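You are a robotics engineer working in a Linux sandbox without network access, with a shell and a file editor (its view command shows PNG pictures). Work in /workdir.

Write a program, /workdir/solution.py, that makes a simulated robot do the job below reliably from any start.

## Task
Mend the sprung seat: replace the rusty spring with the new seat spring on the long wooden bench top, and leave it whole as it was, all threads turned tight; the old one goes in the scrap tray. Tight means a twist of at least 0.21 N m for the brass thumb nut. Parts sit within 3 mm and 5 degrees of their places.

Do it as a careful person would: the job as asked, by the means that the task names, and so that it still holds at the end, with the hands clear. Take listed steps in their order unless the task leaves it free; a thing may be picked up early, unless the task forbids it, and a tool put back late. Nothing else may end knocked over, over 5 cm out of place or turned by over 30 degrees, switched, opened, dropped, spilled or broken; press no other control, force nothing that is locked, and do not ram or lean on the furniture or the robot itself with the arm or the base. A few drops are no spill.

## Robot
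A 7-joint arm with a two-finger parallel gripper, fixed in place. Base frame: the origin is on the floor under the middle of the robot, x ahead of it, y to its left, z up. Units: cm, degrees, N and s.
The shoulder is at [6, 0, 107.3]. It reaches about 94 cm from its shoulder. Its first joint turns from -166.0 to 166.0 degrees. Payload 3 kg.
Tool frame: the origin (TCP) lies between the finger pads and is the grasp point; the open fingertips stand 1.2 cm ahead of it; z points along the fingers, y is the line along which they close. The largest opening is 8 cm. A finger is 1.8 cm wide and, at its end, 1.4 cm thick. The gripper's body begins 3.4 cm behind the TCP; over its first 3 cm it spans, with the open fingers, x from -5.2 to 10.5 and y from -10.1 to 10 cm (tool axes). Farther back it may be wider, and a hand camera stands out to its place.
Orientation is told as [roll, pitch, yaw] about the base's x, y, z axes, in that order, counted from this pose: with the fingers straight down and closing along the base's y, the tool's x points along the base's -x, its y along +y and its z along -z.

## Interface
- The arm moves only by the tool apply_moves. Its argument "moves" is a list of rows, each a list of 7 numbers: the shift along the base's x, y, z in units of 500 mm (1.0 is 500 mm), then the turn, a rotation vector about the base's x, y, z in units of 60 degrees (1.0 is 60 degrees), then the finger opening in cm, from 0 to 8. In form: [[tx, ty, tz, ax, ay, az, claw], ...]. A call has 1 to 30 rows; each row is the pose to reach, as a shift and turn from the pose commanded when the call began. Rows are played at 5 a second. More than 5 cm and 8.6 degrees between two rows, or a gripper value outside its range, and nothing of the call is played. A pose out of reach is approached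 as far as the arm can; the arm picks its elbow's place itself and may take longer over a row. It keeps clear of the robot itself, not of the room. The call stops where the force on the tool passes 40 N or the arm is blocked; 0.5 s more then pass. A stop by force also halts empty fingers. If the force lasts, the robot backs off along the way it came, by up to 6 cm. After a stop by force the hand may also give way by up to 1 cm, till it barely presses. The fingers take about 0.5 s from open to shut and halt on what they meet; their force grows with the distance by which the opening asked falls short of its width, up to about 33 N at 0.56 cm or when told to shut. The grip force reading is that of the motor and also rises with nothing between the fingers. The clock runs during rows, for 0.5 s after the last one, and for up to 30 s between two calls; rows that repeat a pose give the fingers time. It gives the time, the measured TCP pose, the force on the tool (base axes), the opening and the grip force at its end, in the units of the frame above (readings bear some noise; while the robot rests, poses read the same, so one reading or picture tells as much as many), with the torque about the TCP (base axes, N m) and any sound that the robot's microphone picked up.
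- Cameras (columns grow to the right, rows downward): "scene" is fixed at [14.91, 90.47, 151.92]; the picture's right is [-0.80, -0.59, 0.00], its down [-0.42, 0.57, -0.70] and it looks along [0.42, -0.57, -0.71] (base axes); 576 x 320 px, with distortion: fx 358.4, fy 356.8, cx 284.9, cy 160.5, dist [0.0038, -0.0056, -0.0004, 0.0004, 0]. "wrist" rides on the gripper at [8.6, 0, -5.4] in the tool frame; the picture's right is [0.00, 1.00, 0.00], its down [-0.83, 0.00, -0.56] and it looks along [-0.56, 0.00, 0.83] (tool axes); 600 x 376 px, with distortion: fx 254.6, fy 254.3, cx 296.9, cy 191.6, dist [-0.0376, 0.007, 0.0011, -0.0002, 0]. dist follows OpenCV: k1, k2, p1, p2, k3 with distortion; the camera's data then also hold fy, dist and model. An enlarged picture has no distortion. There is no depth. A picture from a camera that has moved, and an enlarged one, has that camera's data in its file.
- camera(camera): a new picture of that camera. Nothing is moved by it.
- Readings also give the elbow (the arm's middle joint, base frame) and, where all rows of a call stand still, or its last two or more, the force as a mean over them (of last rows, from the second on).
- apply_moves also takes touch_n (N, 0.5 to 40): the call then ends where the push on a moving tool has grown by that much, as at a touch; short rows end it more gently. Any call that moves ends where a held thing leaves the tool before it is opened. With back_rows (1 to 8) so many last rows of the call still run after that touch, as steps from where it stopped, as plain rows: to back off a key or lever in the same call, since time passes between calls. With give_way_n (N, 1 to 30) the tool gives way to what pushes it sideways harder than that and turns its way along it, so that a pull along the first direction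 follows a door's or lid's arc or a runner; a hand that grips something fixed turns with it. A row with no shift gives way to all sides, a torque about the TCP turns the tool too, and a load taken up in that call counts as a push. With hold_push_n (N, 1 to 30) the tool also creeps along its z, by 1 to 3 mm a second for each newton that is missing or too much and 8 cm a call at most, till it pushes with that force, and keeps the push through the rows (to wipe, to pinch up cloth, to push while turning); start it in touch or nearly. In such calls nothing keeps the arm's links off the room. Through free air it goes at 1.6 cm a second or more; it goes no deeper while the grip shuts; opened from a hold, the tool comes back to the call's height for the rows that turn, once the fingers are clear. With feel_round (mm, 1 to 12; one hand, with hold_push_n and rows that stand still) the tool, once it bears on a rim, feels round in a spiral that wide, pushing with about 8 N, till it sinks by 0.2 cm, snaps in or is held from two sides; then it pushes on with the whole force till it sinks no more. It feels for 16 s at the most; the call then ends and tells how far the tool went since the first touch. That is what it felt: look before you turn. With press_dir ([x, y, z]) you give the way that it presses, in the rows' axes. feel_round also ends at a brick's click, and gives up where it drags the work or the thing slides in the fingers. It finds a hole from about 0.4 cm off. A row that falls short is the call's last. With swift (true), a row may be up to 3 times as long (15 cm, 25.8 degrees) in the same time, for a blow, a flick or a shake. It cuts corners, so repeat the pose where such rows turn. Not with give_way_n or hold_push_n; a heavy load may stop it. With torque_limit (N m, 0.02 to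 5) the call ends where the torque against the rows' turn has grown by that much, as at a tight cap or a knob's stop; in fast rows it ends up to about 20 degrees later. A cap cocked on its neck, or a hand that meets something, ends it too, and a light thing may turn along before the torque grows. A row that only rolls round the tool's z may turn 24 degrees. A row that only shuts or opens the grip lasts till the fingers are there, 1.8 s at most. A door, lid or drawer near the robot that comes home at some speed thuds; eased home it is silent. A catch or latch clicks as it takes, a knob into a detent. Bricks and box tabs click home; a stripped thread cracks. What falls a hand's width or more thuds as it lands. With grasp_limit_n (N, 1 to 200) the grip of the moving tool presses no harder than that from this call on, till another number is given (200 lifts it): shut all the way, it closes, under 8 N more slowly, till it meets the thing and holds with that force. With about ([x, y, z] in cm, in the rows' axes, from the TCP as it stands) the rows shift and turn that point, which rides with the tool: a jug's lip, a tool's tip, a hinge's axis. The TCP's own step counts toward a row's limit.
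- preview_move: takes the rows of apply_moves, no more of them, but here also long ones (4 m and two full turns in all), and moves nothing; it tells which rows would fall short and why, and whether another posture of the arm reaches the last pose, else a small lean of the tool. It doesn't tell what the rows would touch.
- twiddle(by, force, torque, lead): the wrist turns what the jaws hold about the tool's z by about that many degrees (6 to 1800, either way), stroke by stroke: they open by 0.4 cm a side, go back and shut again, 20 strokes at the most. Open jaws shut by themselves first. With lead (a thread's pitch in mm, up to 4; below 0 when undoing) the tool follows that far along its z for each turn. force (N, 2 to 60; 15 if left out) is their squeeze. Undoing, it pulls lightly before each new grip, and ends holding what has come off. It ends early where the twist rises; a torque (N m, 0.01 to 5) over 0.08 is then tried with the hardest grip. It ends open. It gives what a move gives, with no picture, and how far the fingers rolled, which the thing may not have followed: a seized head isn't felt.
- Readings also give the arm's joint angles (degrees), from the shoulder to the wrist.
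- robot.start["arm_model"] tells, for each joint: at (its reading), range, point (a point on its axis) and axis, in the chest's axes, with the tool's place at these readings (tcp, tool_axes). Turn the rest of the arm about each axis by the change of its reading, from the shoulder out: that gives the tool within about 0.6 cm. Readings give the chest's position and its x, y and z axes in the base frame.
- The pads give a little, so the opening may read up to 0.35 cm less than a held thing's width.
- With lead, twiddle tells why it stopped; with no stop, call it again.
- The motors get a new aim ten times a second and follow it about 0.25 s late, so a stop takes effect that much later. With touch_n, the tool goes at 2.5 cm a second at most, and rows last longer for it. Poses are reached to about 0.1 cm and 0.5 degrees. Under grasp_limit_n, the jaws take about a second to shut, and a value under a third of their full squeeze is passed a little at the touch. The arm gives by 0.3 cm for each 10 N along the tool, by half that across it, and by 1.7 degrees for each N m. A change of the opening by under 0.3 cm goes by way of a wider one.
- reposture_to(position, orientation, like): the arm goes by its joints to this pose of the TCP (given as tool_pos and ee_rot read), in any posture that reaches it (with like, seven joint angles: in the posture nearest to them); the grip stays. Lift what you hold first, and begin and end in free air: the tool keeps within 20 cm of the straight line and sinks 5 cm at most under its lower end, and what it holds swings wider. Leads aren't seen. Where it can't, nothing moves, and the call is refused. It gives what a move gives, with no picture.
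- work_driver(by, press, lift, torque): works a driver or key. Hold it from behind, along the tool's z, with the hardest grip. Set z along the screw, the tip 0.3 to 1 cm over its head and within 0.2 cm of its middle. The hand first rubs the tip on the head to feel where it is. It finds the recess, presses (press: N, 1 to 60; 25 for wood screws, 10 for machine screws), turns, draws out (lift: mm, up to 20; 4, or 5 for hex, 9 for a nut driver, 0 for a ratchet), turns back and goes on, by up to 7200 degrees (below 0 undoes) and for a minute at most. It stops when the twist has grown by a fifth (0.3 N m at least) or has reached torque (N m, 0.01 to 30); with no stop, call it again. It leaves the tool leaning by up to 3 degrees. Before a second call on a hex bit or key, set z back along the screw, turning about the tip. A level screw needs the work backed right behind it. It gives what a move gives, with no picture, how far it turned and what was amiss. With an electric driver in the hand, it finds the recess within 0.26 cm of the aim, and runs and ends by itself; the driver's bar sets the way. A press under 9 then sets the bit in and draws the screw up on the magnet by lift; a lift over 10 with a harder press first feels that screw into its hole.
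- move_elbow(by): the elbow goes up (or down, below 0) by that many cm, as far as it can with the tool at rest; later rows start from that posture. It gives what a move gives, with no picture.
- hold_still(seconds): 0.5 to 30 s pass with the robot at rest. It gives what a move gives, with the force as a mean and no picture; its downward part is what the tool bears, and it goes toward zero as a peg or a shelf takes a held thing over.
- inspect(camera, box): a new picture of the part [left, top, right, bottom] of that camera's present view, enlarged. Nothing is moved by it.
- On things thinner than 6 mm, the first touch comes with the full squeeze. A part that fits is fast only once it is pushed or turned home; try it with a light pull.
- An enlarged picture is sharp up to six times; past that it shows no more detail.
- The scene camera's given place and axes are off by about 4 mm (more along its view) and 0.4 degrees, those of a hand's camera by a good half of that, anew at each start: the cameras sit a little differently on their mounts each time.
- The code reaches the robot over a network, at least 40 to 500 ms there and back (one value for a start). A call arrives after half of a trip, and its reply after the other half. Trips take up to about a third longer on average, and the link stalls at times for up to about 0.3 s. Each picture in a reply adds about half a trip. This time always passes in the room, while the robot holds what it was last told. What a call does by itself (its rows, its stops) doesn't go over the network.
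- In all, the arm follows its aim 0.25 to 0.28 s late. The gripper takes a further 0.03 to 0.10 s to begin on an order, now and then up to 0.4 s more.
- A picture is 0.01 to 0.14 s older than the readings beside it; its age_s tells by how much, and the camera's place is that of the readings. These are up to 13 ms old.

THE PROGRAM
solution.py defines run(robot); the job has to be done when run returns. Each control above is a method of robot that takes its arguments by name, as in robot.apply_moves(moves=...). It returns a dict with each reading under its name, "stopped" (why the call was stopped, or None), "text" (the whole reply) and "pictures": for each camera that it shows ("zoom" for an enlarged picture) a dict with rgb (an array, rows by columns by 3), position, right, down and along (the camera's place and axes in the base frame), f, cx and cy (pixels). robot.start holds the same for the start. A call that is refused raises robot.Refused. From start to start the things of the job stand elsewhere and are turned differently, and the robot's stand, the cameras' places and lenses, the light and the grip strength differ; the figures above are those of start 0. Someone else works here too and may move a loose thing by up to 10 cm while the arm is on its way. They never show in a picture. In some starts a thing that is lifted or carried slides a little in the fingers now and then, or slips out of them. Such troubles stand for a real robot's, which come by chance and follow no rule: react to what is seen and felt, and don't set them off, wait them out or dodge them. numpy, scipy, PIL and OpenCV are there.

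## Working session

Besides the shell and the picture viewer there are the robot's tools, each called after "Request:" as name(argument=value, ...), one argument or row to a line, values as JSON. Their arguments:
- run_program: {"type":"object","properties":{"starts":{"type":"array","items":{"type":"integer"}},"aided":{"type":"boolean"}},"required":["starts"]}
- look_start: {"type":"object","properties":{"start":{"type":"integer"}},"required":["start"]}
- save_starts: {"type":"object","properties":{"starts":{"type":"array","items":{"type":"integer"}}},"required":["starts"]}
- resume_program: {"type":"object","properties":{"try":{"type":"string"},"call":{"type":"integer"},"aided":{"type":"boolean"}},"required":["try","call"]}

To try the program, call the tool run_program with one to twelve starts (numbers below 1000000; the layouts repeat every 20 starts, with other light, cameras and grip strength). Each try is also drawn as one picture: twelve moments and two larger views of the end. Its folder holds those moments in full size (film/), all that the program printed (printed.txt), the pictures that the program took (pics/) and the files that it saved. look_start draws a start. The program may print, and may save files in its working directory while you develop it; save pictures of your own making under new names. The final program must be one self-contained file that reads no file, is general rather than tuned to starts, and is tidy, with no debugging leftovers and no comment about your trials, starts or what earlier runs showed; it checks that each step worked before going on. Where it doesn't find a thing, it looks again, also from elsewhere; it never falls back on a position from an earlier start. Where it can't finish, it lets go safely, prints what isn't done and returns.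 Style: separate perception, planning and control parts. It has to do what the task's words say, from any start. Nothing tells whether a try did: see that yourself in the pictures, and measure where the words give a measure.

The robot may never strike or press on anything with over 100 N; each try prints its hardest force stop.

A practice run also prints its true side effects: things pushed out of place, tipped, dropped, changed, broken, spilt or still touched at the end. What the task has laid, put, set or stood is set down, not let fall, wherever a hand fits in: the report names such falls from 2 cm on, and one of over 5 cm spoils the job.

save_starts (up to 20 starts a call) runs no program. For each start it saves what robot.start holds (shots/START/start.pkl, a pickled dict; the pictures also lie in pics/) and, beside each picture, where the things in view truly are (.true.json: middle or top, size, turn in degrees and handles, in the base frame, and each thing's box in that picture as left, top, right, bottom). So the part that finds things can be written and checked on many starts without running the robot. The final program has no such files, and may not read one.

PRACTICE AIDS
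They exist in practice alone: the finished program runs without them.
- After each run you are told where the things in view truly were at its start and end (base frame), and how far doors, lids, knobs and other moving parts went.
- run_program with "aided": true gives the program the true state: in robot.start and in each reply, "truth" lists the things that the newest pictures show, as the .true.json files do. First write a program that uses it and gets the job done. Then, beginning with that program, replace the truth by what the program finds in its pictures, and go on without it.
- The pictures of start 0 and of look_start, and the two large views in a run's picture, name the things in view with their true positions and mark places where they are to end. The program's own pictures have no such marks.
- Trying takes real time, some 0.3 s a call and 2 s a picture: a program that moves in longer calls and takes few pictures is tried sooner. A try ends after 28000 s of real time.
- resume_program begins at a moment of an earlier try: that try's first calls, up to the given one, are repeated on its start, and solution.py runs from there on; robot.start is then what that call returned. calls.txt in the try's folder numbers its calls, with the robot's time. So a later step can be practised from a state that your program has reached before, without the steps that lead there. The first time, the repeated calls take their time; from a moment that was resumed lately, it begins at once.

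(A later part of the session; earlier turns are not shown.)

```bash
        free = room(cells[:, None] + kind.bulk[kind.bulk[:, 2] == 0] @ attitude.T).min(1)
        total = costs + abs(yaw) / 8 - 2.5 * np.minimum(free, 5)
        spots += [(total[i], Pose(cells[i], attitude)) for i in np.flatnonzero(free > 2.5)]
    return [pose for _, pose in sorted(spots, key=lambda spot: spot[0])[:200]]


E
sed -i 's/^from itertools import combinations/from itertools import combinations, product/' src/a_geometry.py
cat > src/f_arm.py <<'E'
# ======================================================================================
# Control
# ======================================================================================

BRISK, STEADY, SLOW, CREEP = 3.5, 1.4, 0.5, 0.2     # cm a row
TURN_PACE = 7.5                                     # degrees a row
TOUCH = 6.0


class Arm:
    """Moves the tool and the fingers, and notices when a move or a grip goes wrong."""

    def __init__(self, robot):
        self.robot, self.reading = robot, robot.start
        self.aim = self.tool
        self.claw = min(self.opening, 8.0)
        self.gripped = None         # the width of what the fingers hold

    @property
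    def tool(self):
        turned = Rotation.from_euler("xyz", self.reading["ee_rot"], degrees=True).as_matrix()
        return Pose(self.reading["tool_pos"], turned @ FINGERS_DOWN)

    @property
    def opening(self):
        return self.reading["opening"]

    @property
    def twist(self):
        return self.reading["ft_torque"][2]

    def picture(self):
        return self.robot.camera(camera="wrist")["pictures"]["wrist"]

    def play(self, steps, **options):
        """Plays rows given as shifts and turns from the aim. Tells whether they ran to their end."""
        rows = [[*map(float, step / (50, 50, 50, 60, 60, 60)), float(self.claw)] for step in steps]
        self.reading = self.robot.apply_moves(moves=rows, **options)
        self.aim = self.aim.nudged(steps[-1])
        astray = np.linalg.norm(self.tool.p - self.aim.p) > 0.8 or \
            np.linalg.norm(rotvec(self.tool.R @ self.aim.R.T)) > 4
        ran = not (self.reading["stopped"] or astray)
        if not ran or "hold_push_n" in options:
            self.aim = self.tool
        if self.gripped and "left the tool" in (self.reading["stopped"] or ""):
            self.reading = self.robot.hold_still(seconds=1.0)
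        if self.gripped and self.opening < self.gripped - 0.7:
            self.gripped = None
            raise Mishap("it slipped out of the fingers")
        return ran

    def follow(self, stances, pace, **options):
        """Goes through stances at an even pace. Tells whether it got to the last."""
        path = np.array([stance(self.aim), *stances])
        legs = np.diff(path, axis=0)
        turns = np.linalg.norm(legs[:, 3:5], axis=1) + np.abs(legs[:, 5])
        marks = np.cumsum([0, *np.maximum(np.linalg.norm(legs[:, :3], axis=1) / pace, turns / TURN_PACE) + 1e-6])
        times = [*np.linspace(0, marks[-1], int(marks[-1]) + 2)[1:], marks[-1]]
        poses = [tool_pose([np.interp(t, marks, column) for column in path.T]) for t in times]
        for first in range(0, len(poses), 23):
            steps = [np.append(pose.p - self.aim.p, rotvec(pose.R @ self.aim.R.T)) for pose in poses[first:first + 23]]
            if not self.play(steps, **options):
                return False
        return True

    def travel(self, stances, pace):
        if not self.follow(stances, pace):
            raise Mishap("the arm didn't get where it was sent")

    def move(self, tool, pace):
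        self.travel([stance(tool)], pace)

    def settle(self, tool):
        """Moves to a pose nearby, and takes out the error that is left."""
        self.move(tool, SLOW)
        for _ in range(2):
            error = tool.p - self.tool.p
            if spacing(error, 0 * error) > 0.05:
                self.move(self.aim.shifted(error), SLOW)

    def feel_to(self, tool, pace):
        """Moves towards a pose till it gets there (True) or, twice running, meets something."""
        while not self.follow([stance(tool)], pace, touch_n=TOUCH):
            met = self.tool.p
            if self.follow([stance(tool)], min(pace, CREEP), touch_n=TOUCH):
                break
            if np.linalg.norm(self.tool.p - met) < 0.25:
                return False
        return True

    def feel_for_hole(self):
        """Presses lightly and circles till what is held sinks."""
        self.play([np.zeros(6)] * 10, hold_push_n=5, feel_round=3, press_dir=[0, 0, -1])

    def roll(self, degrees, place, pace, **options):
        """Turns the upright tool about its own axis, while the TCP goes to a place."""
        whole = np.array([*(place - self.aim.p), 0, 0, degrees])
        count = int(abs(degrees) / pace) + 1
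        return self.play([whole * min(row / count, 1) for row in range(1, count + 2)], **options)

    def open(self, opening):
        self.gripped, self.claw = None, opening
        self.play([np.zeros(6)])

    def grip(self, width):
        self.claw = 0.0
        self.play([np.zeros(6)] * 2)
        if abs(self.opening - width) > 0.45:
            raise Mishap(f"the fingers shut to {self.opening:.1f} cm, not to {width:.1f} cm")
        self.gripped = self.opening


E
cat > src/g_look.py <<'E'
# ======================================================================================
# Looking about: where the things are
# ======================================================================================

SURE = 0.55         # the likeness from which a thing counts as seen
LIKELY = 0.42       # and from which it is worth a closer look


class Lookout:
    """Takes the hand camera round, and keeps what is known of the bench."""

    def __init__(self, arm):
        self.arm = arm
        self.mount = arm.tool.inverse() @ camera_pose(arm.robot.start["pictures"]["wrist"])
        self.wood = self.terrain = self.seat = None
        self.things = []

    def others(self, thing):
        return [other for other in self.things if other is not thing]

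    def ground(self, without=None, margin=1.0):
        return self.terrain.ground(self.others(without), margin)

    def on_seat(self, x, level):
        return self.seat.pose @ Pose((x, 0, level))

    def view(self):
        return View(self.arm.picture(), self.arm.tool, self.arm.opening, self.mount, self.wood)

    def go(self, tool):
        """Takes the empty hand to a pose, well over everything on the way."""
        path = route(self.ground(margin=1.5), self.arm.aim, tool, hand_points(self.arm.claw), 2.5)
        self.arm.travel([*path, stance(tool)], BRISK)

    def look_at(self, target, distance, side=0.0, lean=0.0):
        """A view of a target, as a list: empty where the arm can't get one."""
        tool = viewpoint(self.ground(margin=1.5), self.mount, target, distance, side, lean)
        if tool is None:
            return []
        self.go(tool)
        return [self.view()]

    def sweep(self):
        """Views from high up, across all that the arm reaches."""
        for away, side in product((42, 58), (15, 45, -15, 75, -45)):
            tool = aimed(SHOULDER + turn(Z * side) @ X * away + Z * 6, side)
            here = stance(self.arm.aim)
            self.arm.travel([here + np.eye(6)[2] * max(0, tool.p[2] - here[2]), stance(tool)], BRISK)
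            yield self.view()

    def survey(self):
        """Finds the seat, learns from it how the camera sits on the hand, and maps the bench."""
        self.arm.open(8.0)
        for first in self.sweep():
            pose = spot_seat(first)
            if pose is not None:
                break
        else:
            raise Failure("the seat wasn't found")
        pose = Pose(pose.p, turn(Z * wrap(pose.yaw, bearing(pose.p) - 90, 180)))
        self.wood, self.seat = first.wood, Thing(SEAT, pose)
        self.bar = Thing(BAR, self.on_seat(0, BAR_LEVEL))
        self.things = [self.seat, self.bar]
        self.terrain = Terrain(pose.p, pose.p[2] - BOARD_LEVEL)
        views = []
        for distance, side, lean in ((30, 0, 0), (21, -20, 20), (21, -75, 0), (20, -15, 0), (21, 60, 0), (24, 150, 0)):
            views += self.look_at(pose(Z * 3), distance, side, lean)
        self.mount, pose = fit_mount(views, self.mount, whole_seat_edges, pose)
        if backing(views, whole_seat_edges, pose) < 0.55:
            raise Mishap("the views of the seat don't agree")
        self.seat.pose, self.bar.pose = pose, pose @ Pose(Z * BAR_LEVEL)
        self.nuts = [Thing(NUT, self.on_seat(x, NUT_LEVEL)) for x in (-STUD_X, STUD_X)]
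        self.rusty = Thing(RUSTY_SPRING, pose)
        self.things += [*self.nuts, self.rusty]
        self.terrain = Terrain(pose.p, pose.p[2] - BOARD_LEVEL)
        for x in (-26, 26):
            views += self.look_at(pose((x, -6, -BOARD_LEVEL)), 40)
        for view in views:
            self.terrain.carve(view)
        self.terrain.explain(self.seat)
        self.spring, self.tray = (self.discover(kind, views[-2:]) for kind in (NEW_SPRING, TRAY))

    def discover(self, kind, views):
        thing = Thing(kind, self.seat.pose)
        if not self.pursue(thing, views, 55):
            self.hunt(thing, fallen=False)
        self.things.append(thing)
        self.terrain.explain(thing)
        return thing

    def decoys(self, thing):
        """The blocks that look like a thing."""
        blocks = [other.pose(other.kind.body) for other in self.others(thing) if other.kind is thing.kind]
        return blocks + [self.seat.pose(post) for post in SEAT_POSTS if thing.kind is NEW_SPRING]

    def confirm(self, thing, views, pose=None):
        """Whether views show a thing at or very near a pose (else its last); notes where exactly."""
        if not views:
            return False
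        fit = refine(views, thing.kind, pose or thing.pose)
        seen = likeness(views, thing.kind, fit) > SURE
        if seen:
            thing.pose = fit
        return seen

    def pursue(self, thing, views, radius, fallen=False):
        """Searches views for a thing, and takes a closer look at what may be it."""
        kind, found = thing.kind, []
        ground = self.terrain.ground([] if kind is SEAT else self.others(thing), clutter=False)
        for view in (view.without(self.decoys(thing)) for view in views):
            poses = search(view, kind, ground, thing.middle, radius, fallen)
            found += [(likeness([view], kind, pose), pose, view) for pose in poses]
        for score, pose, view in sorted(found, key=lambda entry: -entry[0])[:3]:
            if score > LIKELY:
                closer = self.look_at(pose(kind.middle), self.near(kind))
                if self.confirm(thing, closer, pose) and backing([view], kind.edges, refine([view], kind, thing.pose)) > 0.3:
                    return True
        return False

    def hunt(self, thing, fallen):
        """Searches round a thing's last place from several sides, then the whole bench."""
        last = at_height(thing.middle, self.terrain.bench + 3)
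        for distance, side in ((30, 0), (30, 80), (32, -80), (34, 160)):
            if self.pursue(thing, self.look_at(last, distance, side), 22, fallen):
                return
        if not any(self.pursue(thing, [view], 65, fallen) for view in self.sweep()):
            raise Failure(f"the {thing.kind.name} wasn't found")

    @staticmethod
    def near(kind):
        """The distance for a close look."""
        return 16 + 0.3 * np.ptp(kind.body[:, 0])

    def locate(self, thing):
        """Finds a loose thing, which may have been moved or have fallen."""
        if not self.confirm(thing, self.look_at(thing.middle, self.near(thing.kind))):
            self.hunt(thing, fallen=thing is not self.tray)

    def seat_in_place(self, view):
        fit = refine([view], SEAT, self.seat.pose)
        return backing([view], board_edges, fit) > 0.3 and spacing(fit.p, self.seat.pose.p) < 0.25 and \
            abs(wrap(fit.yaw - self.seat.pose.yaw)) < 1

    def locate_seat(self):
        """Makes sure of the seat's place; what stands on it moves with it."""
        before = self.seat.pose
        views = self.look_at(before(Z * 3), 24)
        if views and self.seat_in_place(views[0]):
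            return
        riders = [thing for thing in self.others(self.seat)
                  if np.all(np.abs(before.inverse()(thing.middle)[:2]) < (15, 10))]
        if not self.confirm(self.seat, views):
            self.hunt(self.seat, fallen=False)
        views = [view for side in (-60, 0, 60) for view in self.look_at(self.seat.pose(Z * 3), 22, side)]
        fit = refine(views, SEAT, self.seat.pose)
        self.seat.pose = Pose(fit.p, turn(Z * wrap(fit.yaw, before.yaw, 180)))
        for thing in riders:
            thing.pose = self.seat.pose @ before.inverse() @ thing.pose


E
cat > src/h_job.py <<'E'
# ======================================================================================
# The job
# ======================================================================================

ATTEMPTS = 6
STROKE = 280.0          # degrees that the wrist turns a nut in one grip
SEATED_TWIST = 0.15     # the twist at which a nut has met the bar
TIGHT_TWIST = 0.33      # well over the 0.21 N m that count as tight


class Hand:
    """Picks things up, carries them and sets them down."""

    def __init__(self, arm, lookout):
        self.arm, self.lookout = arm, lookout
        self.thing = None       # what is held,
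        self.held = None        # its pose in the tool frame,
        self.looked = None      # and the pose that the camera last gave for it

    def pick_up(self, thing):
        arm, lookout, kind = self.arm, self.lookout, thing.kind
        lookout.locate(thing)
        ways = grips(thing, lookout.ground(thing)) or grips(thing, lookout.ground(thing, 0.5))
        if not ways:
            raise Mishap("there is no room to grip it")
        tool, held = ways[0]
        arm.claw = kind.width + OPEN_BY
        planned = thing.pose = tool @ held
        lookout.go(tool.shifted(-5 * tool.axis))
        if not lookout.confirm(thing, [lookout.view()]) or spacing(thing.pose.p, planned.p) > 0.6:
            raise Mishap("it is no longer where it was")
        tool = tool.shifted(thing.pose.p - planned.p)
        if not arm.feel_to(tool, SLOW):
            raise Mishap("the hand met something on its way in")
        arm.grip(kind.width)
        self.take(thing)

    def take(self, thing):
        """Notes how a thing sits in the fingers, while it still rests on its support."""
        view = self.lookout.view()
        self.thing = thing
        self.held = view.tool.inverse() @ refine([view], thing.kind, thing.pose, spans=(8, 5, 3, 2))
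        self.looked, self.backed = see_in_hand(view, thing.kind, self.held)

    def check_grip(self):
        """Notes any slide of the thing in the fingers. Gives the view."""
        view, kind = self.lookout.view(), self.thing.kind
        seen, backed = see_in_hand(view, kind, self.looked)
        if backed < 0.8 * self.backed:
            seen, backed = see_in_hand(view, kind, self.looked, slid=True)
        if backed < 0.3:
            self.looked = None
        elif np.abs(seen(kind.body) - self.looked(kind.body)).max() > 0.1:
            self.held, self.looked = seen @ self.looked.inverse() @ self.held, seen
        return view

    def carry(self, tool):
        """Lifts the held thing and takes it, low and level, to just over a tool pose."""
        arm, kind = self.arm, self.thing.kind
        ground = self.lookout.ground(self.thing)
        path = route(ground, arm.aim, tool, hand_points(kind.width), 0.7, self.held(kind.bulk))
        if not arm.feel_to(tool_pose(path[0]), SLOW):
            raise Mishap("it doesn't come up")
        self.check_grip()
        arm.travel(route(ground, arm.aim, tool, hand_points(kind.width), 0.7, self.held(kind.bulk)), STEADY)

    def lower(self, goal):
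        """Lowers the held thing till it bears. Tells how high over its goal it is."""
        arm = self.arm
        short = (arm.tool @ self.held).p[2] - goal.p[2]
        if arm.feel_to(arm.aim.shifted(-Z * (short + 0.8)), CREEP):
            raise Mishap("it met nothing where it was to be set down")
        self.check_grip()
        return (arm.tool @ self.held).p[2] - goal.p[2]

    def let_go(self):
        """Opens the fingers and draws the hand back."""
        arm = self.arm
        if self.thing is not None:
            pose, kind = arm.tool @ self.held, self.thing.kind
            ground = self.lookout.terrain.ground(self.lookout.others(self.thing), clutter=False)
            if arm.gripped is None:
                pose = Pose(at_height(pose.p, ground(pose.p)), swing(pose.axis, Z) @ pose.R)
            self.thing.pose, self.thing = pose, None
            arm.open(kind.width + OPEN_BY)
        elif arm.claw == 0:
            arm.open(min(8.0, arm.opening + OPEN_BY))
        arm.move(arm.aim.shifted(-5 * arm.aim.axis), STEADY)

    def set_down(self, goal, tool):
        """Sets the held thing down on level ground, and checks that it stands there."""
        thing = self.thing
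        self.carry(tool)
        self.check_grip()
        if self.lower(goal) > 0.6:
            raise Mishap("it bears on something")
        self.let_go()
        pose = thing.pose
        thing.pose = Pose(at_height(pose.p, goal.p[2]), swing(pose.axis, goal.axis) @ pose.R)
        if not self.lookout.confirm(thing, [self.lookout.view()]):
            self.lookout.locate(thing)

    def park(self):
        """Sets the held thing down on the bare bench."""
        lookout, thing = self.lookout, self.thing
        ground, room = lookout.ground(thing), lookout.terrain.room(lookout.others(thing))
        for goal in parking_spots(thing.kind, room, lookout.terrain.bench, self.arm.tool, lookout.seat.pose):
            tool = placing(thing.kind, self.held, goal, ground, self.arm.aim)
            if tool is not None:
                self.set_down(goal, tool)
                return thing.pose.tilt < 10
        raise Mishap("there is no room to set it down")

    def fit(self, goal, rim_height):
        """Puts the held thing onto its studs or boss. False where the grip doesn't allow it."""
        arm, lookout, thing = self.arm, self.lookout, self.thing
        ground = lookout.ground(thing)
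        tool = placing(thing.kind, self.held, goal, ground, arm.aim)
        if tool is None or tool.tilt < 155:
            return False
        self.carry(tool)
        for attempt in range(4):
            view = self.check_grip()
            tool = placing(thing.kind, self.held, goal, ground, arm.aim)
            if tool is None or self.looked is None or not lookout.seat_in_place(view):
                return False
            arm.settle(tool.shifted(Z * (rim_height + 0.5)))
            high = self.lower(goal)
            if high > 0.35:
                arm.feel_for_hole()
                self.check_grip()
                high = (arm.tool @ self.held).p[2] - goal.p[2]
            if abs(high) < 0.35 and spacing((arm.tool @ self.held).p, goal.p) < 0.5:
                self.let_go()
                thing.pose = Pose(goal.p, swing(thing.pose.axis, Z) @ thing.pose.R)
                return True
            arm.move(arm.aim.shifted(Z * (rim_height + 0.7 - high)), SLOW)
        return False


class Job:
    def __init__(self, robot):
        self.arm = Arm(robot)
        self.lookout = Lookout(self.arm)
        self.hand = Hand(self.arm, self.lookout)

    def steps(self):
        lookout = self.lookout
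        return [
            ("find the parts", lookout.survey),
            ("take the first nut off", lambda: self.take_off(lookout.nuts[0], -STUD_X)),
            ("take the second nut off", lambda: self.take_off(lookout.nuts[1], STUD_X)),
            ("lift the bar off", lambda: self.put_aside(lookout.bar)),
            ("put the rusty spring in the scrap tray", self.scrap),
            ("fit the new spring", lambda: self.put_on(lookout.spring, 0, 0, BOSS_TOP)),
            ("put the bar back", lambda: self.put_on(lookout.bar, 0, BAR_LEVEL, STUD_TOP - BAR_LEVEL)),
            ("screw the first nut on", lambda: self.screw_on(lookout.nuts[0], -STUD_X)),
            ("screw the second nut on", lambda: self.screw_on(lookout.nuts[1], STUD_X)),
            ("tighten the first nut", lambda: self.tighten(-STUD_X)),
            ("tighten the second nut", lambda: self.tighten(STUD_X)),
            ("check the work", self.check),
        ]

    def do(self, name, step):
        for _ in range(ATTEMPTS):
            try:
                return step()
            except Mishap as mishap:
                print(f"{name}: {mishap}")
                self.recover()
        raise Failure("it went wrong again and again")

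    def recover(self):
        """Gets the hand empty and clear, setting down what it still holds."""
        if self.hand.thing is not None and self.arm.gripped:
            with suppress(Mishap):
                self.hand.park()
                return
        with suppress(Mishap):
            if self.hand.thing is not None and self.arm.gripped:
                self.arm.feel_to(self.arm.aim.shifted(-Z * 20), SLOW)
        with suppress(Mishap):
            self.hand.let_go()

    def put_aside(self, thing):
        if self.hand.thing is not thing:
            self.hand.pick_up(thing)
        if not self.hand.park():
            raise Mishap("it doesn't stand upright")

    def put_on(self, thing, x, level, rim_height):
        lookout = self.lookout
        lookout.locate_seat()
        self.hand.pick_up(thing)
        goal = lookout.on_seat(x, level)
        if not self.hand.fit(goal, rim_height):
            raise Mishap("it can't be put on from this grip")
        lookout.locate(thing)
        if np.linalg.norm(thing.pose.p - goal.p) > 0.28 or thing.pose.tilt > 4:
            raise Mishap("it doesn't sit in its place")

    def scrap(self):
        lookout, hand, rusty = self.lookout, self.hand, self.lookout.rusty
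        lookout.locate(lookout.tray)
        hand.pick_up(rusty)
        goal = lookout.tray.pose @ Pose(Z * TRAY_FLOOR)
        tool = placing(rusty.kind, hand.held, goal, lookout.ground(rusty), self.arm.aim)
        if tool is None:
            raise Mishap("it can't be set in the tray from this grip")
        hand.set_down(goal, tool)
        if not self.scrapped():
            raise Mishap("it isn't in the tray")

    def scrapped(self):
        lookout = self.lookout
        lookout.locate(lookout.tray)
        lookout.locate(lookout.rusty)
        return np.all(np.abs(lookout.tray.pose.inverse()(lookout.rusty.middle)) < (5, 4, 3.5))

    def grip_nut(self, x, risen, roll, arrive=False):
        """Takes a fresh grip on the nut of a stud, with the wrist at a roll."""
        arm = self.arm
        place = self.lookout.on_seat(x, NUT_LEVEL + risen + NUT.grip).p
        yaw = bearing(place) + roll
        if arrive:
            arm.claw = NUT.width + OPEN_BY
            self.lookout.go(aimed(place + Z * 5, 0))
            if not self.lookout.seat_in_place(self.lookout.view()):
                raise Mishap("the seat has moved")
            if not arm.feel_to(aimed(place, 0), SLOW):
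                raise Mishap("the hand met something on its way to the nut")
        else:
            arm.open(NUT.width + 1.3)
        arm.roll(yaw - stance(arm.aim)[5], place, 22)
        if spacing(arm.tool.p, place) > 0.08:
            arm.settle(aimed(place, yaw))
        arm.grip(NUT.width)
        return place

    def take_off(self, nut, x):
        """Unscrews a nut, if it is still on its stud, and puts it aside."""
        arm, lookout = self.arm, self.lookout
        lookout.locate_seat()
        if spacing(nut.pose.p, lookout.on_seat(x, 0).p) < 0.5:
            for stroke in range(14):
                risen = min(nut.pose.p[2] - lookout.on_seat(x, NUT_LEVEL).p[2], THREAD_LENGTH)
                place = self.grip_nut(x, risen, ROLL_RANGE[0] + 5, arrive=stroke == 0)
                rise = min(STROKE / 360 * THREAD_PITCH, THREAD_LENGTH - risen)
                arm.roll(STROKE, place + Z * rise, 22)
                nut.pose = lookout.on_seat(x, NUT_LEVEL + risen + rise)
                if risen + rise > THREAD_LENGTH - 0.01 and self.comes_off(nut, x):
                    break
            else:
                raise Failure("the nut doesn't come off")
        self.put_aside(nut)

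    def comes_off(self, nut, x):
        """Tries the nut with a light pull, and keeps it in hand if it is free."""
        arm = self.arm
        self.grip_nut(x, THREAD_LENGTH, -bearing(nut.pose.p))
        self.hand.take(nut)
        if arm.feel_to(arm.aim.shifted(Z * 0.6), CREEP):
            return True
        self.hand.thing = None
        return False

    def screw_on(self, nut, x):
        arm, lookout = self.arm, self.lookout
        lookout.locate_seat()
        if spacing(nut.pose.p, lookout.on_seat(x, 0).p) > 0.5:
            self.put_on(nut, x, NUT_LEVEL + THREAD_LENGTH, STUD_TOP - NUT_LEVEL - THREAD_LENGTH)
        for stroke in range(14):
            risen = max(nut.pose.p[2] - lookout.on_seat(x, NUT_LEVEL).p[2], 0)
            place = self.grip_nut(x, risen, ROLL_RANGE[1] - 5, arrive=stroke == 0)
            sink = min(STROKE / 360 * THREAD_PITCH, risen)
            nut.pose = lookout.on_seat(x, NUT_LEVEL + risen - sink)
            pace = 22 if risen > 2 * THREAD_PITCH else 10
            if not arm.roll(-STROKE, place - Z * sink, pace, torque_limit=SEATED_TWIST):
                break
        self.hand.let_go()
        views = [view for side in (-50, 30) for view in lookout.look_at(nut.middle, 16, side, 15)]
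        nut.pose = fit_pose(views, nut_edges, nut.pose, (0.1, 0.1, 0.5, 0, 0, 0))
        if nut.pose.p[2] > lookout.on_seat(x, NUT_LEVEL).p[2] + 0.15:
            raise Mishap("the nut isn't down on the bar")

    def tighten(self, x):
        """Turns a nut slowly till it holds the twist, in two grips running."""
        arm, held = self.arm, 0
        self.lookout.locate_seat()
        for stroke in range(8):
            place = self.grip_nut(x, 0, 20, arrive=stroke == 0)
            stopped = not arm.roll(-50, place, 2, torque_limit=TIGHT_TWIST)
            held = held + 1 if stopped or abs(arm.twist) > 0.25 else 0
            if held == 2:
                return self.hand.let_go()
        raise Mishap("the nut doesn't get tight")

    def check(self):
        lookout = self.lookout
        if not self.scrapped():
            self.scrap()
        lookout.locate_seat()
        views = lookout.look_at(lookout.seat.pose(Z * 3), 30)
        if backing(views, whole_seat_edges, lookout.seat.pose) < 0.5:
            raise Failure("the seat doesn't look whole")


def run(robot):
    job = Job(robot)
    steps = job.steps()
    for done, (name, step) in enumerate(steps):
        try:
            job.do(name, step)
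        except (Failure, robot.Refused) as failure:
            with suppress(Failure, robot.Refused):
                job.recover()
            print(f"Stopped: {failure}. Not done: {'; '.join(name for name, _ in steps[done:])}.")
            return
    print("The seat is mended.")
E
sed -i 's/^from copy import copy/from contextlib import suppress\nfrom copy import copy/' src/a_geometry.py
mkdir -p devsrc; cat > devsrc/wrap.py <<'E'


# ---- development log ----
import pickle as _pk, traceback as _tb, sys as _sys
np.set_printoptions(precision=2, suppress=True, linewidth=200)
_S = dict(n=0, truth={}, arm=None, clock=0, pics=True)
def _log(*a):
    print(f"{_S['clock']:6.1f}", *a)
def _tr(name, near):
    c = [t for t in _S['truth'].get('last') or [] if t['name'] == name.replace('new ', '')]
    if not c: return None
    return min(c, key=lambda t: np.linalg.norm(np.array(t.get('centre', t.get('top'))) - near))
def _cmp(kind, pose):
    mid = pose(Z * {'mounting bar': 1.6, 'sprung seat': 0.75, 'scrap tray': .4}.get(kind.name, kind.middle[2]))
    t = _tr(kind.name, mid)
    if t is None: return f"at{mid} tilt{pose.tilt:.0f}"
    return f"at{mid} tilt{pose.tilt:.0f}/{t.get('tilt')} err{mid - t.get('centre', t.get('top'))}" + (f" dyaw{wrap(pose.yaw - t['yaw'], 0, 180):.1f}" if kind.period else '')
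def _wrap(cls, name, after):
    old = getattr(cls, name)
    def new(self, *a, **k):
        r = old(self, *a, **k); after(self, r, *a, **k); return r
    setattr(cls, name, new)
class _Robot:
    def __init__(s, r): s.r = r; s.start = r.start; s.Refused = r.Refused
    def __getattr__(s, n):
        f = getattr(s.r, n)
        def g(**k):
            r = f(**k)
            if 'clock' in r: _S['clock'] = r['clock']
            if n == 'camera': _S['truth']['last'] = r.get('truth')
            if n == 'apply_moves':
                o = {a: b for a, b in k.items() if a != 'moves'}
                if r['stopped'] or 'short' in r['text'] or o.get('torque_limit', 0) > .2:
                    _log('  move', o, r['tool_pos'], r['ee_rot'], 'F', r['force'], 'T', r['ft_torque'][2], 'op', r['opening'], (r['stopped'] or r['text'][-200:])[11:70].replace('\n', ' '))
                if 'sound' in r['text'] or 'hear' in r['text']:
                    _log('  SOUND', [l for l in r['text'].split('\n') if 'sound' in l or 'hear' in l])
            return r
        return g
def _saveview(self, v):
    _S['n'] += 1; n = _S['n']
    cv2.imwrite(f'v{n:03d}.png', v.picture['rgb'][:, :, ::-1])
    p = {k: x for k, x in v.picture.items() if k != 'rgb'}
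    _pk.dump(dict(pic=p, tool=(v.tool.p, v.tool.R), opening=self.arm.opening, mount=(self.mount.p, self.mount.R), wood=v.wood,
                  truth=_S['truth'].get('last'), things=[(t.kind.name, t.pose.p, t.pose.R) for t in self.things]), open(f'v{n:03d}.pkl', 'wb'))
_wrap(Lookout, 'view', _saveview)
_old_like = likeness
def likeness(views, kind, pose):
    r = _old_like(views, kind, pose); _S['like'] = r; return r
_wrap(Lookout, 'confirm', lambda s, r, thing, views, pose=None: _log(f"v{_S['n']} confirm", thing.kind.name, r, f"{_S.get('like', 0):.2f}", _cmp(thing.kind, thing.pose) if r else ''))
_wrap(Lookout, 'survey', lambda s, r: _log('survey seat', s.seat.pose.p, round(s.seat.pose.yaw, 1)))
_wrap(Lookout, 'seat_in_place', lambda s, r, v: r or _log(f"v{_S['n']} SEAT NOT IN PLACE", refine([v], SEAT, s.seat.pose).p - s.seat.pose.p, backing([v], board_edges, refine([v], SEAT, s.seat.pose))))
_old_see = see_in_hand
def see_in_hand(view, kind, expected, slid=False):
    r = _old_see(view, kind, expected, slid); _S['see'] = (r[0].p - expected.p, rotvec(r[0].R @ expected.R.T), round(r[1], 2), slid); return r
_wrap(Hand, 'take', lambda s, r, t: _log(f"v{_S['n']} take", t.kind.name, 'held', s.held.p, 'op', s.arm.opening, 'stance', stance(s.arm.tool)[3:].round(), 'free', *_S['see'], _cmp(t.kind, s.arm.tool @ s.held)))
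_wrap(Hand, 'check_grip', lambda s, r: _log(f"v{_S['n']} grip", *_S['see'], _cmp(s.thing.kind, s.arm.tool @ s.held)))
_wrap(Hand, 'lower', lambda s, r, goal: _log('lowered', round(r, 2), 'off', (s.arm.tool @ s.held).p - goal.p))
_old_do = Job.do
def _do(self, name, step):
    _log('==', name); return _old_do(self, name, step)
Job.do = _do
_run = run
def run(robot):
    try:
        _run(_Robot(robot))
    except Exception:
        print(_tb.format_exc())
    _log('end')
E
cat > build.sh <<'E'
#!/bin/bash
cd /workdir; cat src/*.py > solution.py; [ "$1" = final ] || cat devsrc/wrap.py >> solution.py; python -m py_compile solution.py && wc -l solution.py
E
chmod +x build.sh; ./build.sh; python -m pyflakes solution.py 2>&1 | head
```

```text
1460 solution.py
python3.13: No module named pyflakes
```

Request:
run_program(
  starts=[2,5],
  aided=true,
)

```text
start 2: the program ran to its end; ended at 829 s after 438 calls; force stops 0; side effects: none; picture: runs/016_start2/film.png
truly, at the start (base frame, cm): sprung seat middle [63.2, 11.1, 80.4], turned -93.0 degrees; seat spring middle [63.6, 19.6, 82.1], turned -93.0 degrees; seat spring middle [64.3, 36.3, 76.5], turned 111.0 degrees; seat spring middle [62.8, 2.6, 82.1], turned -93.0 degrees; mounting bar middle [63.2, 11.1, 86.2], turned -93.0 degrees; brass thumb nut middle [63.6, 19.6, 86.0], turned -93.0 degrees; brass thumb nut middle [62.8, 2.6, 86.0], turned -93.0 degrees; rusty spring middle [63.2, 11.1, 82.1], turned -93.0 degrees; scrap tray top [69.7, -20.3, 74.4], turned -95.0 degrees; scrap tray middle [69.7, -20.3, 75.2], turned -95.0 degrees; large bobbin middle [57.7, -43.5, 76.1], turned -90.0 degrees; tension nut middle [63.5, -43.5, 75.6], turned -90.0 degrees
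truly, at the end (base frame, cm): sprung seat middle [63.2, 11.1, 80.4], turned -93.0 degrees; seat spring middle [63.6, 19.6, 82.1], turned -93.0 degrees; seat spring middle [63.0, 11.1, 82.1], turned 109.0 degrees; seat spring middle [62.8, 2.6, 82.1], turned -93.0 degrees; mounting bar middle [63.1, 11.1, 86.2], turned -93.0 degrees; brass thumb nut middle [63.6, 19.6, 86.0], turned -41.0 degrees; brass thumb nut middle [62.8, 2.6, 86.0], turned 1.0 degrees; rusty spring middle [69.8, -20.3, 76.9], turned -95.0 degrees; scrap tray top [69.7, -20.3, 74.4], turned -95.0 degrees; tension spring middle [44.7, 16.5, 74.9], turned -103.0 degrees; leaflet middle [92.1, 7.2, 87.3], turned -90.0 degrees; scrap tray middle [69.7, -20.3, 75.2], turned -95.0 degrees
.89 False at[ 59.29 -10.8   79.25] tilt0/0 err[ 0.09  0.1  -0.05]
 577.7 v80 grip [-0.03 -0.    0.03] [-0.09  0.19  0.02] 0.88 False at[62.96  2.57 88.2 ] tilt0/0 err[ 0.16 -0.03 -0.1 ]
 582.4   move {'touch_n': 6.0} [62.6, 2.59, 88.18] [-0.1, -14.7, 5.3] F [-1.2, 0.5, 1.9] T -0.01 op 3.14 row 6: the force on the tool changed by as much as was aske
 583.9   move {'touch_n': 6.0} [62.6, 2.59, 88.18] [-0.1, -14.7, 5.3] F [-1.2, 0.2, 0.6] T -0.01 op 3.14 row 3: the force on the tool changed by as much as was aske
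 583.9 v81 grip [-0.02  0.01  0.02] [-0.17  0.1   0.04] 0.89 False at[62.71  2.59 87.48] tilt0/0 err[ 0.11 -0.01 -0.12]
 583.9 lowered 0.85 off [-0.08 -0.02  0.85]
 588.4   move {'hold_push_n': 5, 'feel_round': 3, 'press_dir': [0, 0, -1]} [62.76, 2.64, 87.3] [-0.2, -14.7, 5.3] F [0.5, 0.7, -0.1] T 0.01 op 3.14 row 10: it sank and bears again, or is held from two sides;
 588.4 v82 grip [-0.1   0.    0.07] [-0.3  -0.16  0.08] 0.83 False at[62.98  2.65 86.55] tilt0/0 err[ 0.18  0.05 -0.15]
 593.4 v83 confirm brass thumb nut True 0.80 at[62.75  2.63 86.63] tilt0/0 err[-0.05  0.03 -0.07]
 685.2   move {'torque_limit': 0.15} [62.65, 2.63, 86.52] [-0.1, -0.2, -18.6] F [-1.0, -0.5, -0.1] T 0.02 op 3.07 row 23: the torque grew by the amount asked; the commanded 
 694.1 == tighten the first nut
 708.2   move {'torque_limit': 0.33} [63.57, 19.59, 86.45] [0.0, 0.1, 30.1] F [0.3, -0.5, -0.3] T 0.03 op 3.14 row 6: the torque grew by the amount asked; the commanded p
 713.8   move {'torque_limit': 0.33} [63.59, 19.61, 86.46] [0.0, 0.2, 33.6] F [-0.4, 0.2, -0.3] T -0.11 op 3.06 row 4: the torque grew by the amount asked; the commanded p
 716.6 == tighten the second nut
 732.5   move {'torque_limit': 0.33} [62.77, 2.61, 86.54] [0.0, 0.2, -1.9] F [1.4, 0.5, 0.3] T -0.2 op 3.07 row 14: the torque grew by the amount asked; the commanded 
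 740.6   move {'torque_limit': 0.33} [62.75, 2.6, 86.48] [0.0, 0.4, 10.8] F [-0.6, -0.1, 0.3] T 0.11 op 3.12 row 8: the torque grew by the amount asked; the commanded p
 743.6 == check the work
 745.9 v91 confirm scrap tray False 0.52 
 750.7 v93 confirm scrap tray False 0.49 
 775.4 v97 confirm scrap tray False 0.06 
 785.7 v99 confirm scrap tray False 0.35 
 802.2 v102 confirm scrap tray False 0.39 
 821.9 v105 confirm scrap tray True 0.63 at[ 69.82 -20.26  74.28] tilt0/None err[ 0.12  0.04 -0.12] dyaw-0.3
 823.5 v106 confirm rusty spring True 0.75 at[ 69.8  -20.27  76.78] tilt0/0 err[ 0.    0.03 -0.12]
The seat is mended.
 828.9 end

start 5: the program ran to its end; ended at 710 s after 419 calls; force stops 0; side effects: none; picture: runs/016_start5/film.png
truly, at the start (base frame, cm): sprung seat middle [60.6, 13.1, 80.4], turned -102.0 degrees; seat spring middle [62.4, 21.4, 82.1], turned -102.0 degrees; seat spring middle [65.8, 40.9, 76.5], turned 119.0 degrees; seat spring middle [58.8, 4.8, 82.1], turned -102.0 degrees; mounting bar middle [60.6, 13.1, 86.2], turned -102.0 degrees; brass thumb nut middle [62.4, 21.4, 86.0], turned -102.0 degrees; brass thumb nut middle [58.8, 4.8, 86.0], turned -102.0 degrees; rusty spring middle [60.6, 13.1, 82.1], turned -102.0 degrees; scrap tray top [65.0, -20.5, 74.4], turned -61.0 degrees; tension spring middle [39.7, 16.5, 74.9], turned -103.0 degrees
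truly, at the end (base frame, cm): sprung seat middle [60.6, 13.1, 80.4], turned -102.0 degrees; seat spring middle [62.3, 21.4, 82.1], turned -102.0 degrees; seat spring middle [60.7, 13.1, 82.1], turned 117.0 degrees; seat spring middle [58.9, 4.8, 82.1], turned -102.0 degrees; mounting bar middle [60.7, 13.2, 86.2], turned -102.0 degrees; brass thumb nut middle [62.3, 21.5, 86.0], turned -42.0 degrees; brass thumb nut middle [58.8, 4.8, 86.0], turned -46.0 degrees; rusty spring middle [65.0, -20.3, 76.9], turned -102.0 degrees; scrap tray top [65.0, -20.5, 74.4], turned -61.0 degrees; tension spring middle [39.7, 16.5, 74.9], turned -103.0 degrees; leaflet middle [87.4, 9.7, 87.3], turned -91.0 degrees; scrap tray middle [65.0, -20.5, 75.2], turned -61.0 degrees
1] T -0.05 op 3.13 row 23: the torque grew by the amount asked; the commanded 
 523.0 == screw the second nut on
 529.3 v73 confirm brass thumb nut True 0.74 at[52.67 -9.03 74.96] tilt0/0 err[-0.03 -0.03  0.06]
 532.6 v74 confirm brass thumb nut True 0.67 at[52.69 -9.   74.96] tilt0/0 err[-0.01 -0.    0.06]
 537.2 v75 take brass thumb nut held [-0.05 -0.01  1.59] op 3.09 stance [ 0.  0. 60.] free [ 0.06 -0.01 -0.05] [ 0.22 -0.38  0.  ] 0.93 False at[52.82 -9.01 74.96] tilt0/0 err[ 0.02 -0.01  0.06]
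 539.4 v76 grip [ 0.05 -0.   -0.03] [0.04 0.2  0.  ] 0.91 False at[52.77 -8.99 77.37] tilt0/0 err[-0.03  0.01  0.07]
 543.7 v77 grip [ 0.06  0.02 -0.01] [-0.23  1.14  0.  ] 0.92 False at[59.07  4.82 88.42] tilt0/0 err[0.07 0.02 0.02]
 550.0   move {'touch_n': 6.0} [58.83, 4.83, 87.51] [0.0, 0.0, -0.5] F [0.4, -0.2, 1.2] T -0.03 op 3.09 row 10: the force on the tool changed by as much as was ask
 551.4   move {'touch_n': 6.0} [58.83, 4.83, 87.51] [0.0, 0.0, -0.6] F [-0.2, -0.9, 1.0] T -0.07 op 3.09 row 4: the force on the tool changed by as much as was aske
 551.4 v78 grip [0.04 0.   0.02] [ 0.14  1.1  -0.  ] 0.93 False at[58.88  4.82 86.82] tilt0/0 err[-0.02  0.02  0.12]
 551.4 lowered 0.01 off [-0.01  0.03  0.01]
 555.4 v79 confirm brass thumb nut True 0.79 at[58.9   4.81 86.81] tilt0/0 err[-0.    0.01  0.11]
 646.7   move {'torque_limit': 0.15} [58.84, 4.77, 86.67] [-0.1, 0.1, -17.3] F [0.7, 0.8, 0.0] T -0.12 op 3.05 row 23: the torque grew by the amount asked; the commanded 
 654.8 == tighten the first nut
 669.6   move {'torque_limit': 0.33} [62.31, 21.44, 86.59] [0.0, 0.1, 23.9] F [-0.6, 0.2, 0.2] T -0.08 op 3.16 row 10: the torque grew by the amount asked; the commanded 
 674.7   move {'torque_limit': 0.33} [62.38, 21.47, 86.72] [0.0, 0.2, 33.1] F [0.4, -0.6, -0.5] T -0.13 op 3.05 row 6: the torque grew by the amount asked; the commanded p
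 677.8 == tighten the second nut
 692.1   move {'torque_limit': 0.33} [58.86, 4.79, 86.65] [0.0, 0.1, 0.6] F [-1.1, 1.2, -0.5] T 0.0 op 3.09 row 14: the torque grew by the amount asked; the commanded 
 698.8   move {'torque_limit': 0.33} [58.85, 4.83, 86.66] [0.0, 0.2, 24.8] F [-0.7, -0.8, -0.1] T 0.13 op 3.09 row 3: the torque grew by the amount asked; the commanded p
 701.2 == check the work
 703.7 v87 confirm scrap tray True 0.59 at[ 65.08 -20.21  74.46] tilt0/None err[0.08 0.29 0.06] dyaw-0.1
 705.0 v88 confirm rusty spring True 0.72 at[ 65.07 -20.27  76.96] tilt0/0 err[0.07 0.03 0.06]
The seat is mended.
 709.6 end
```

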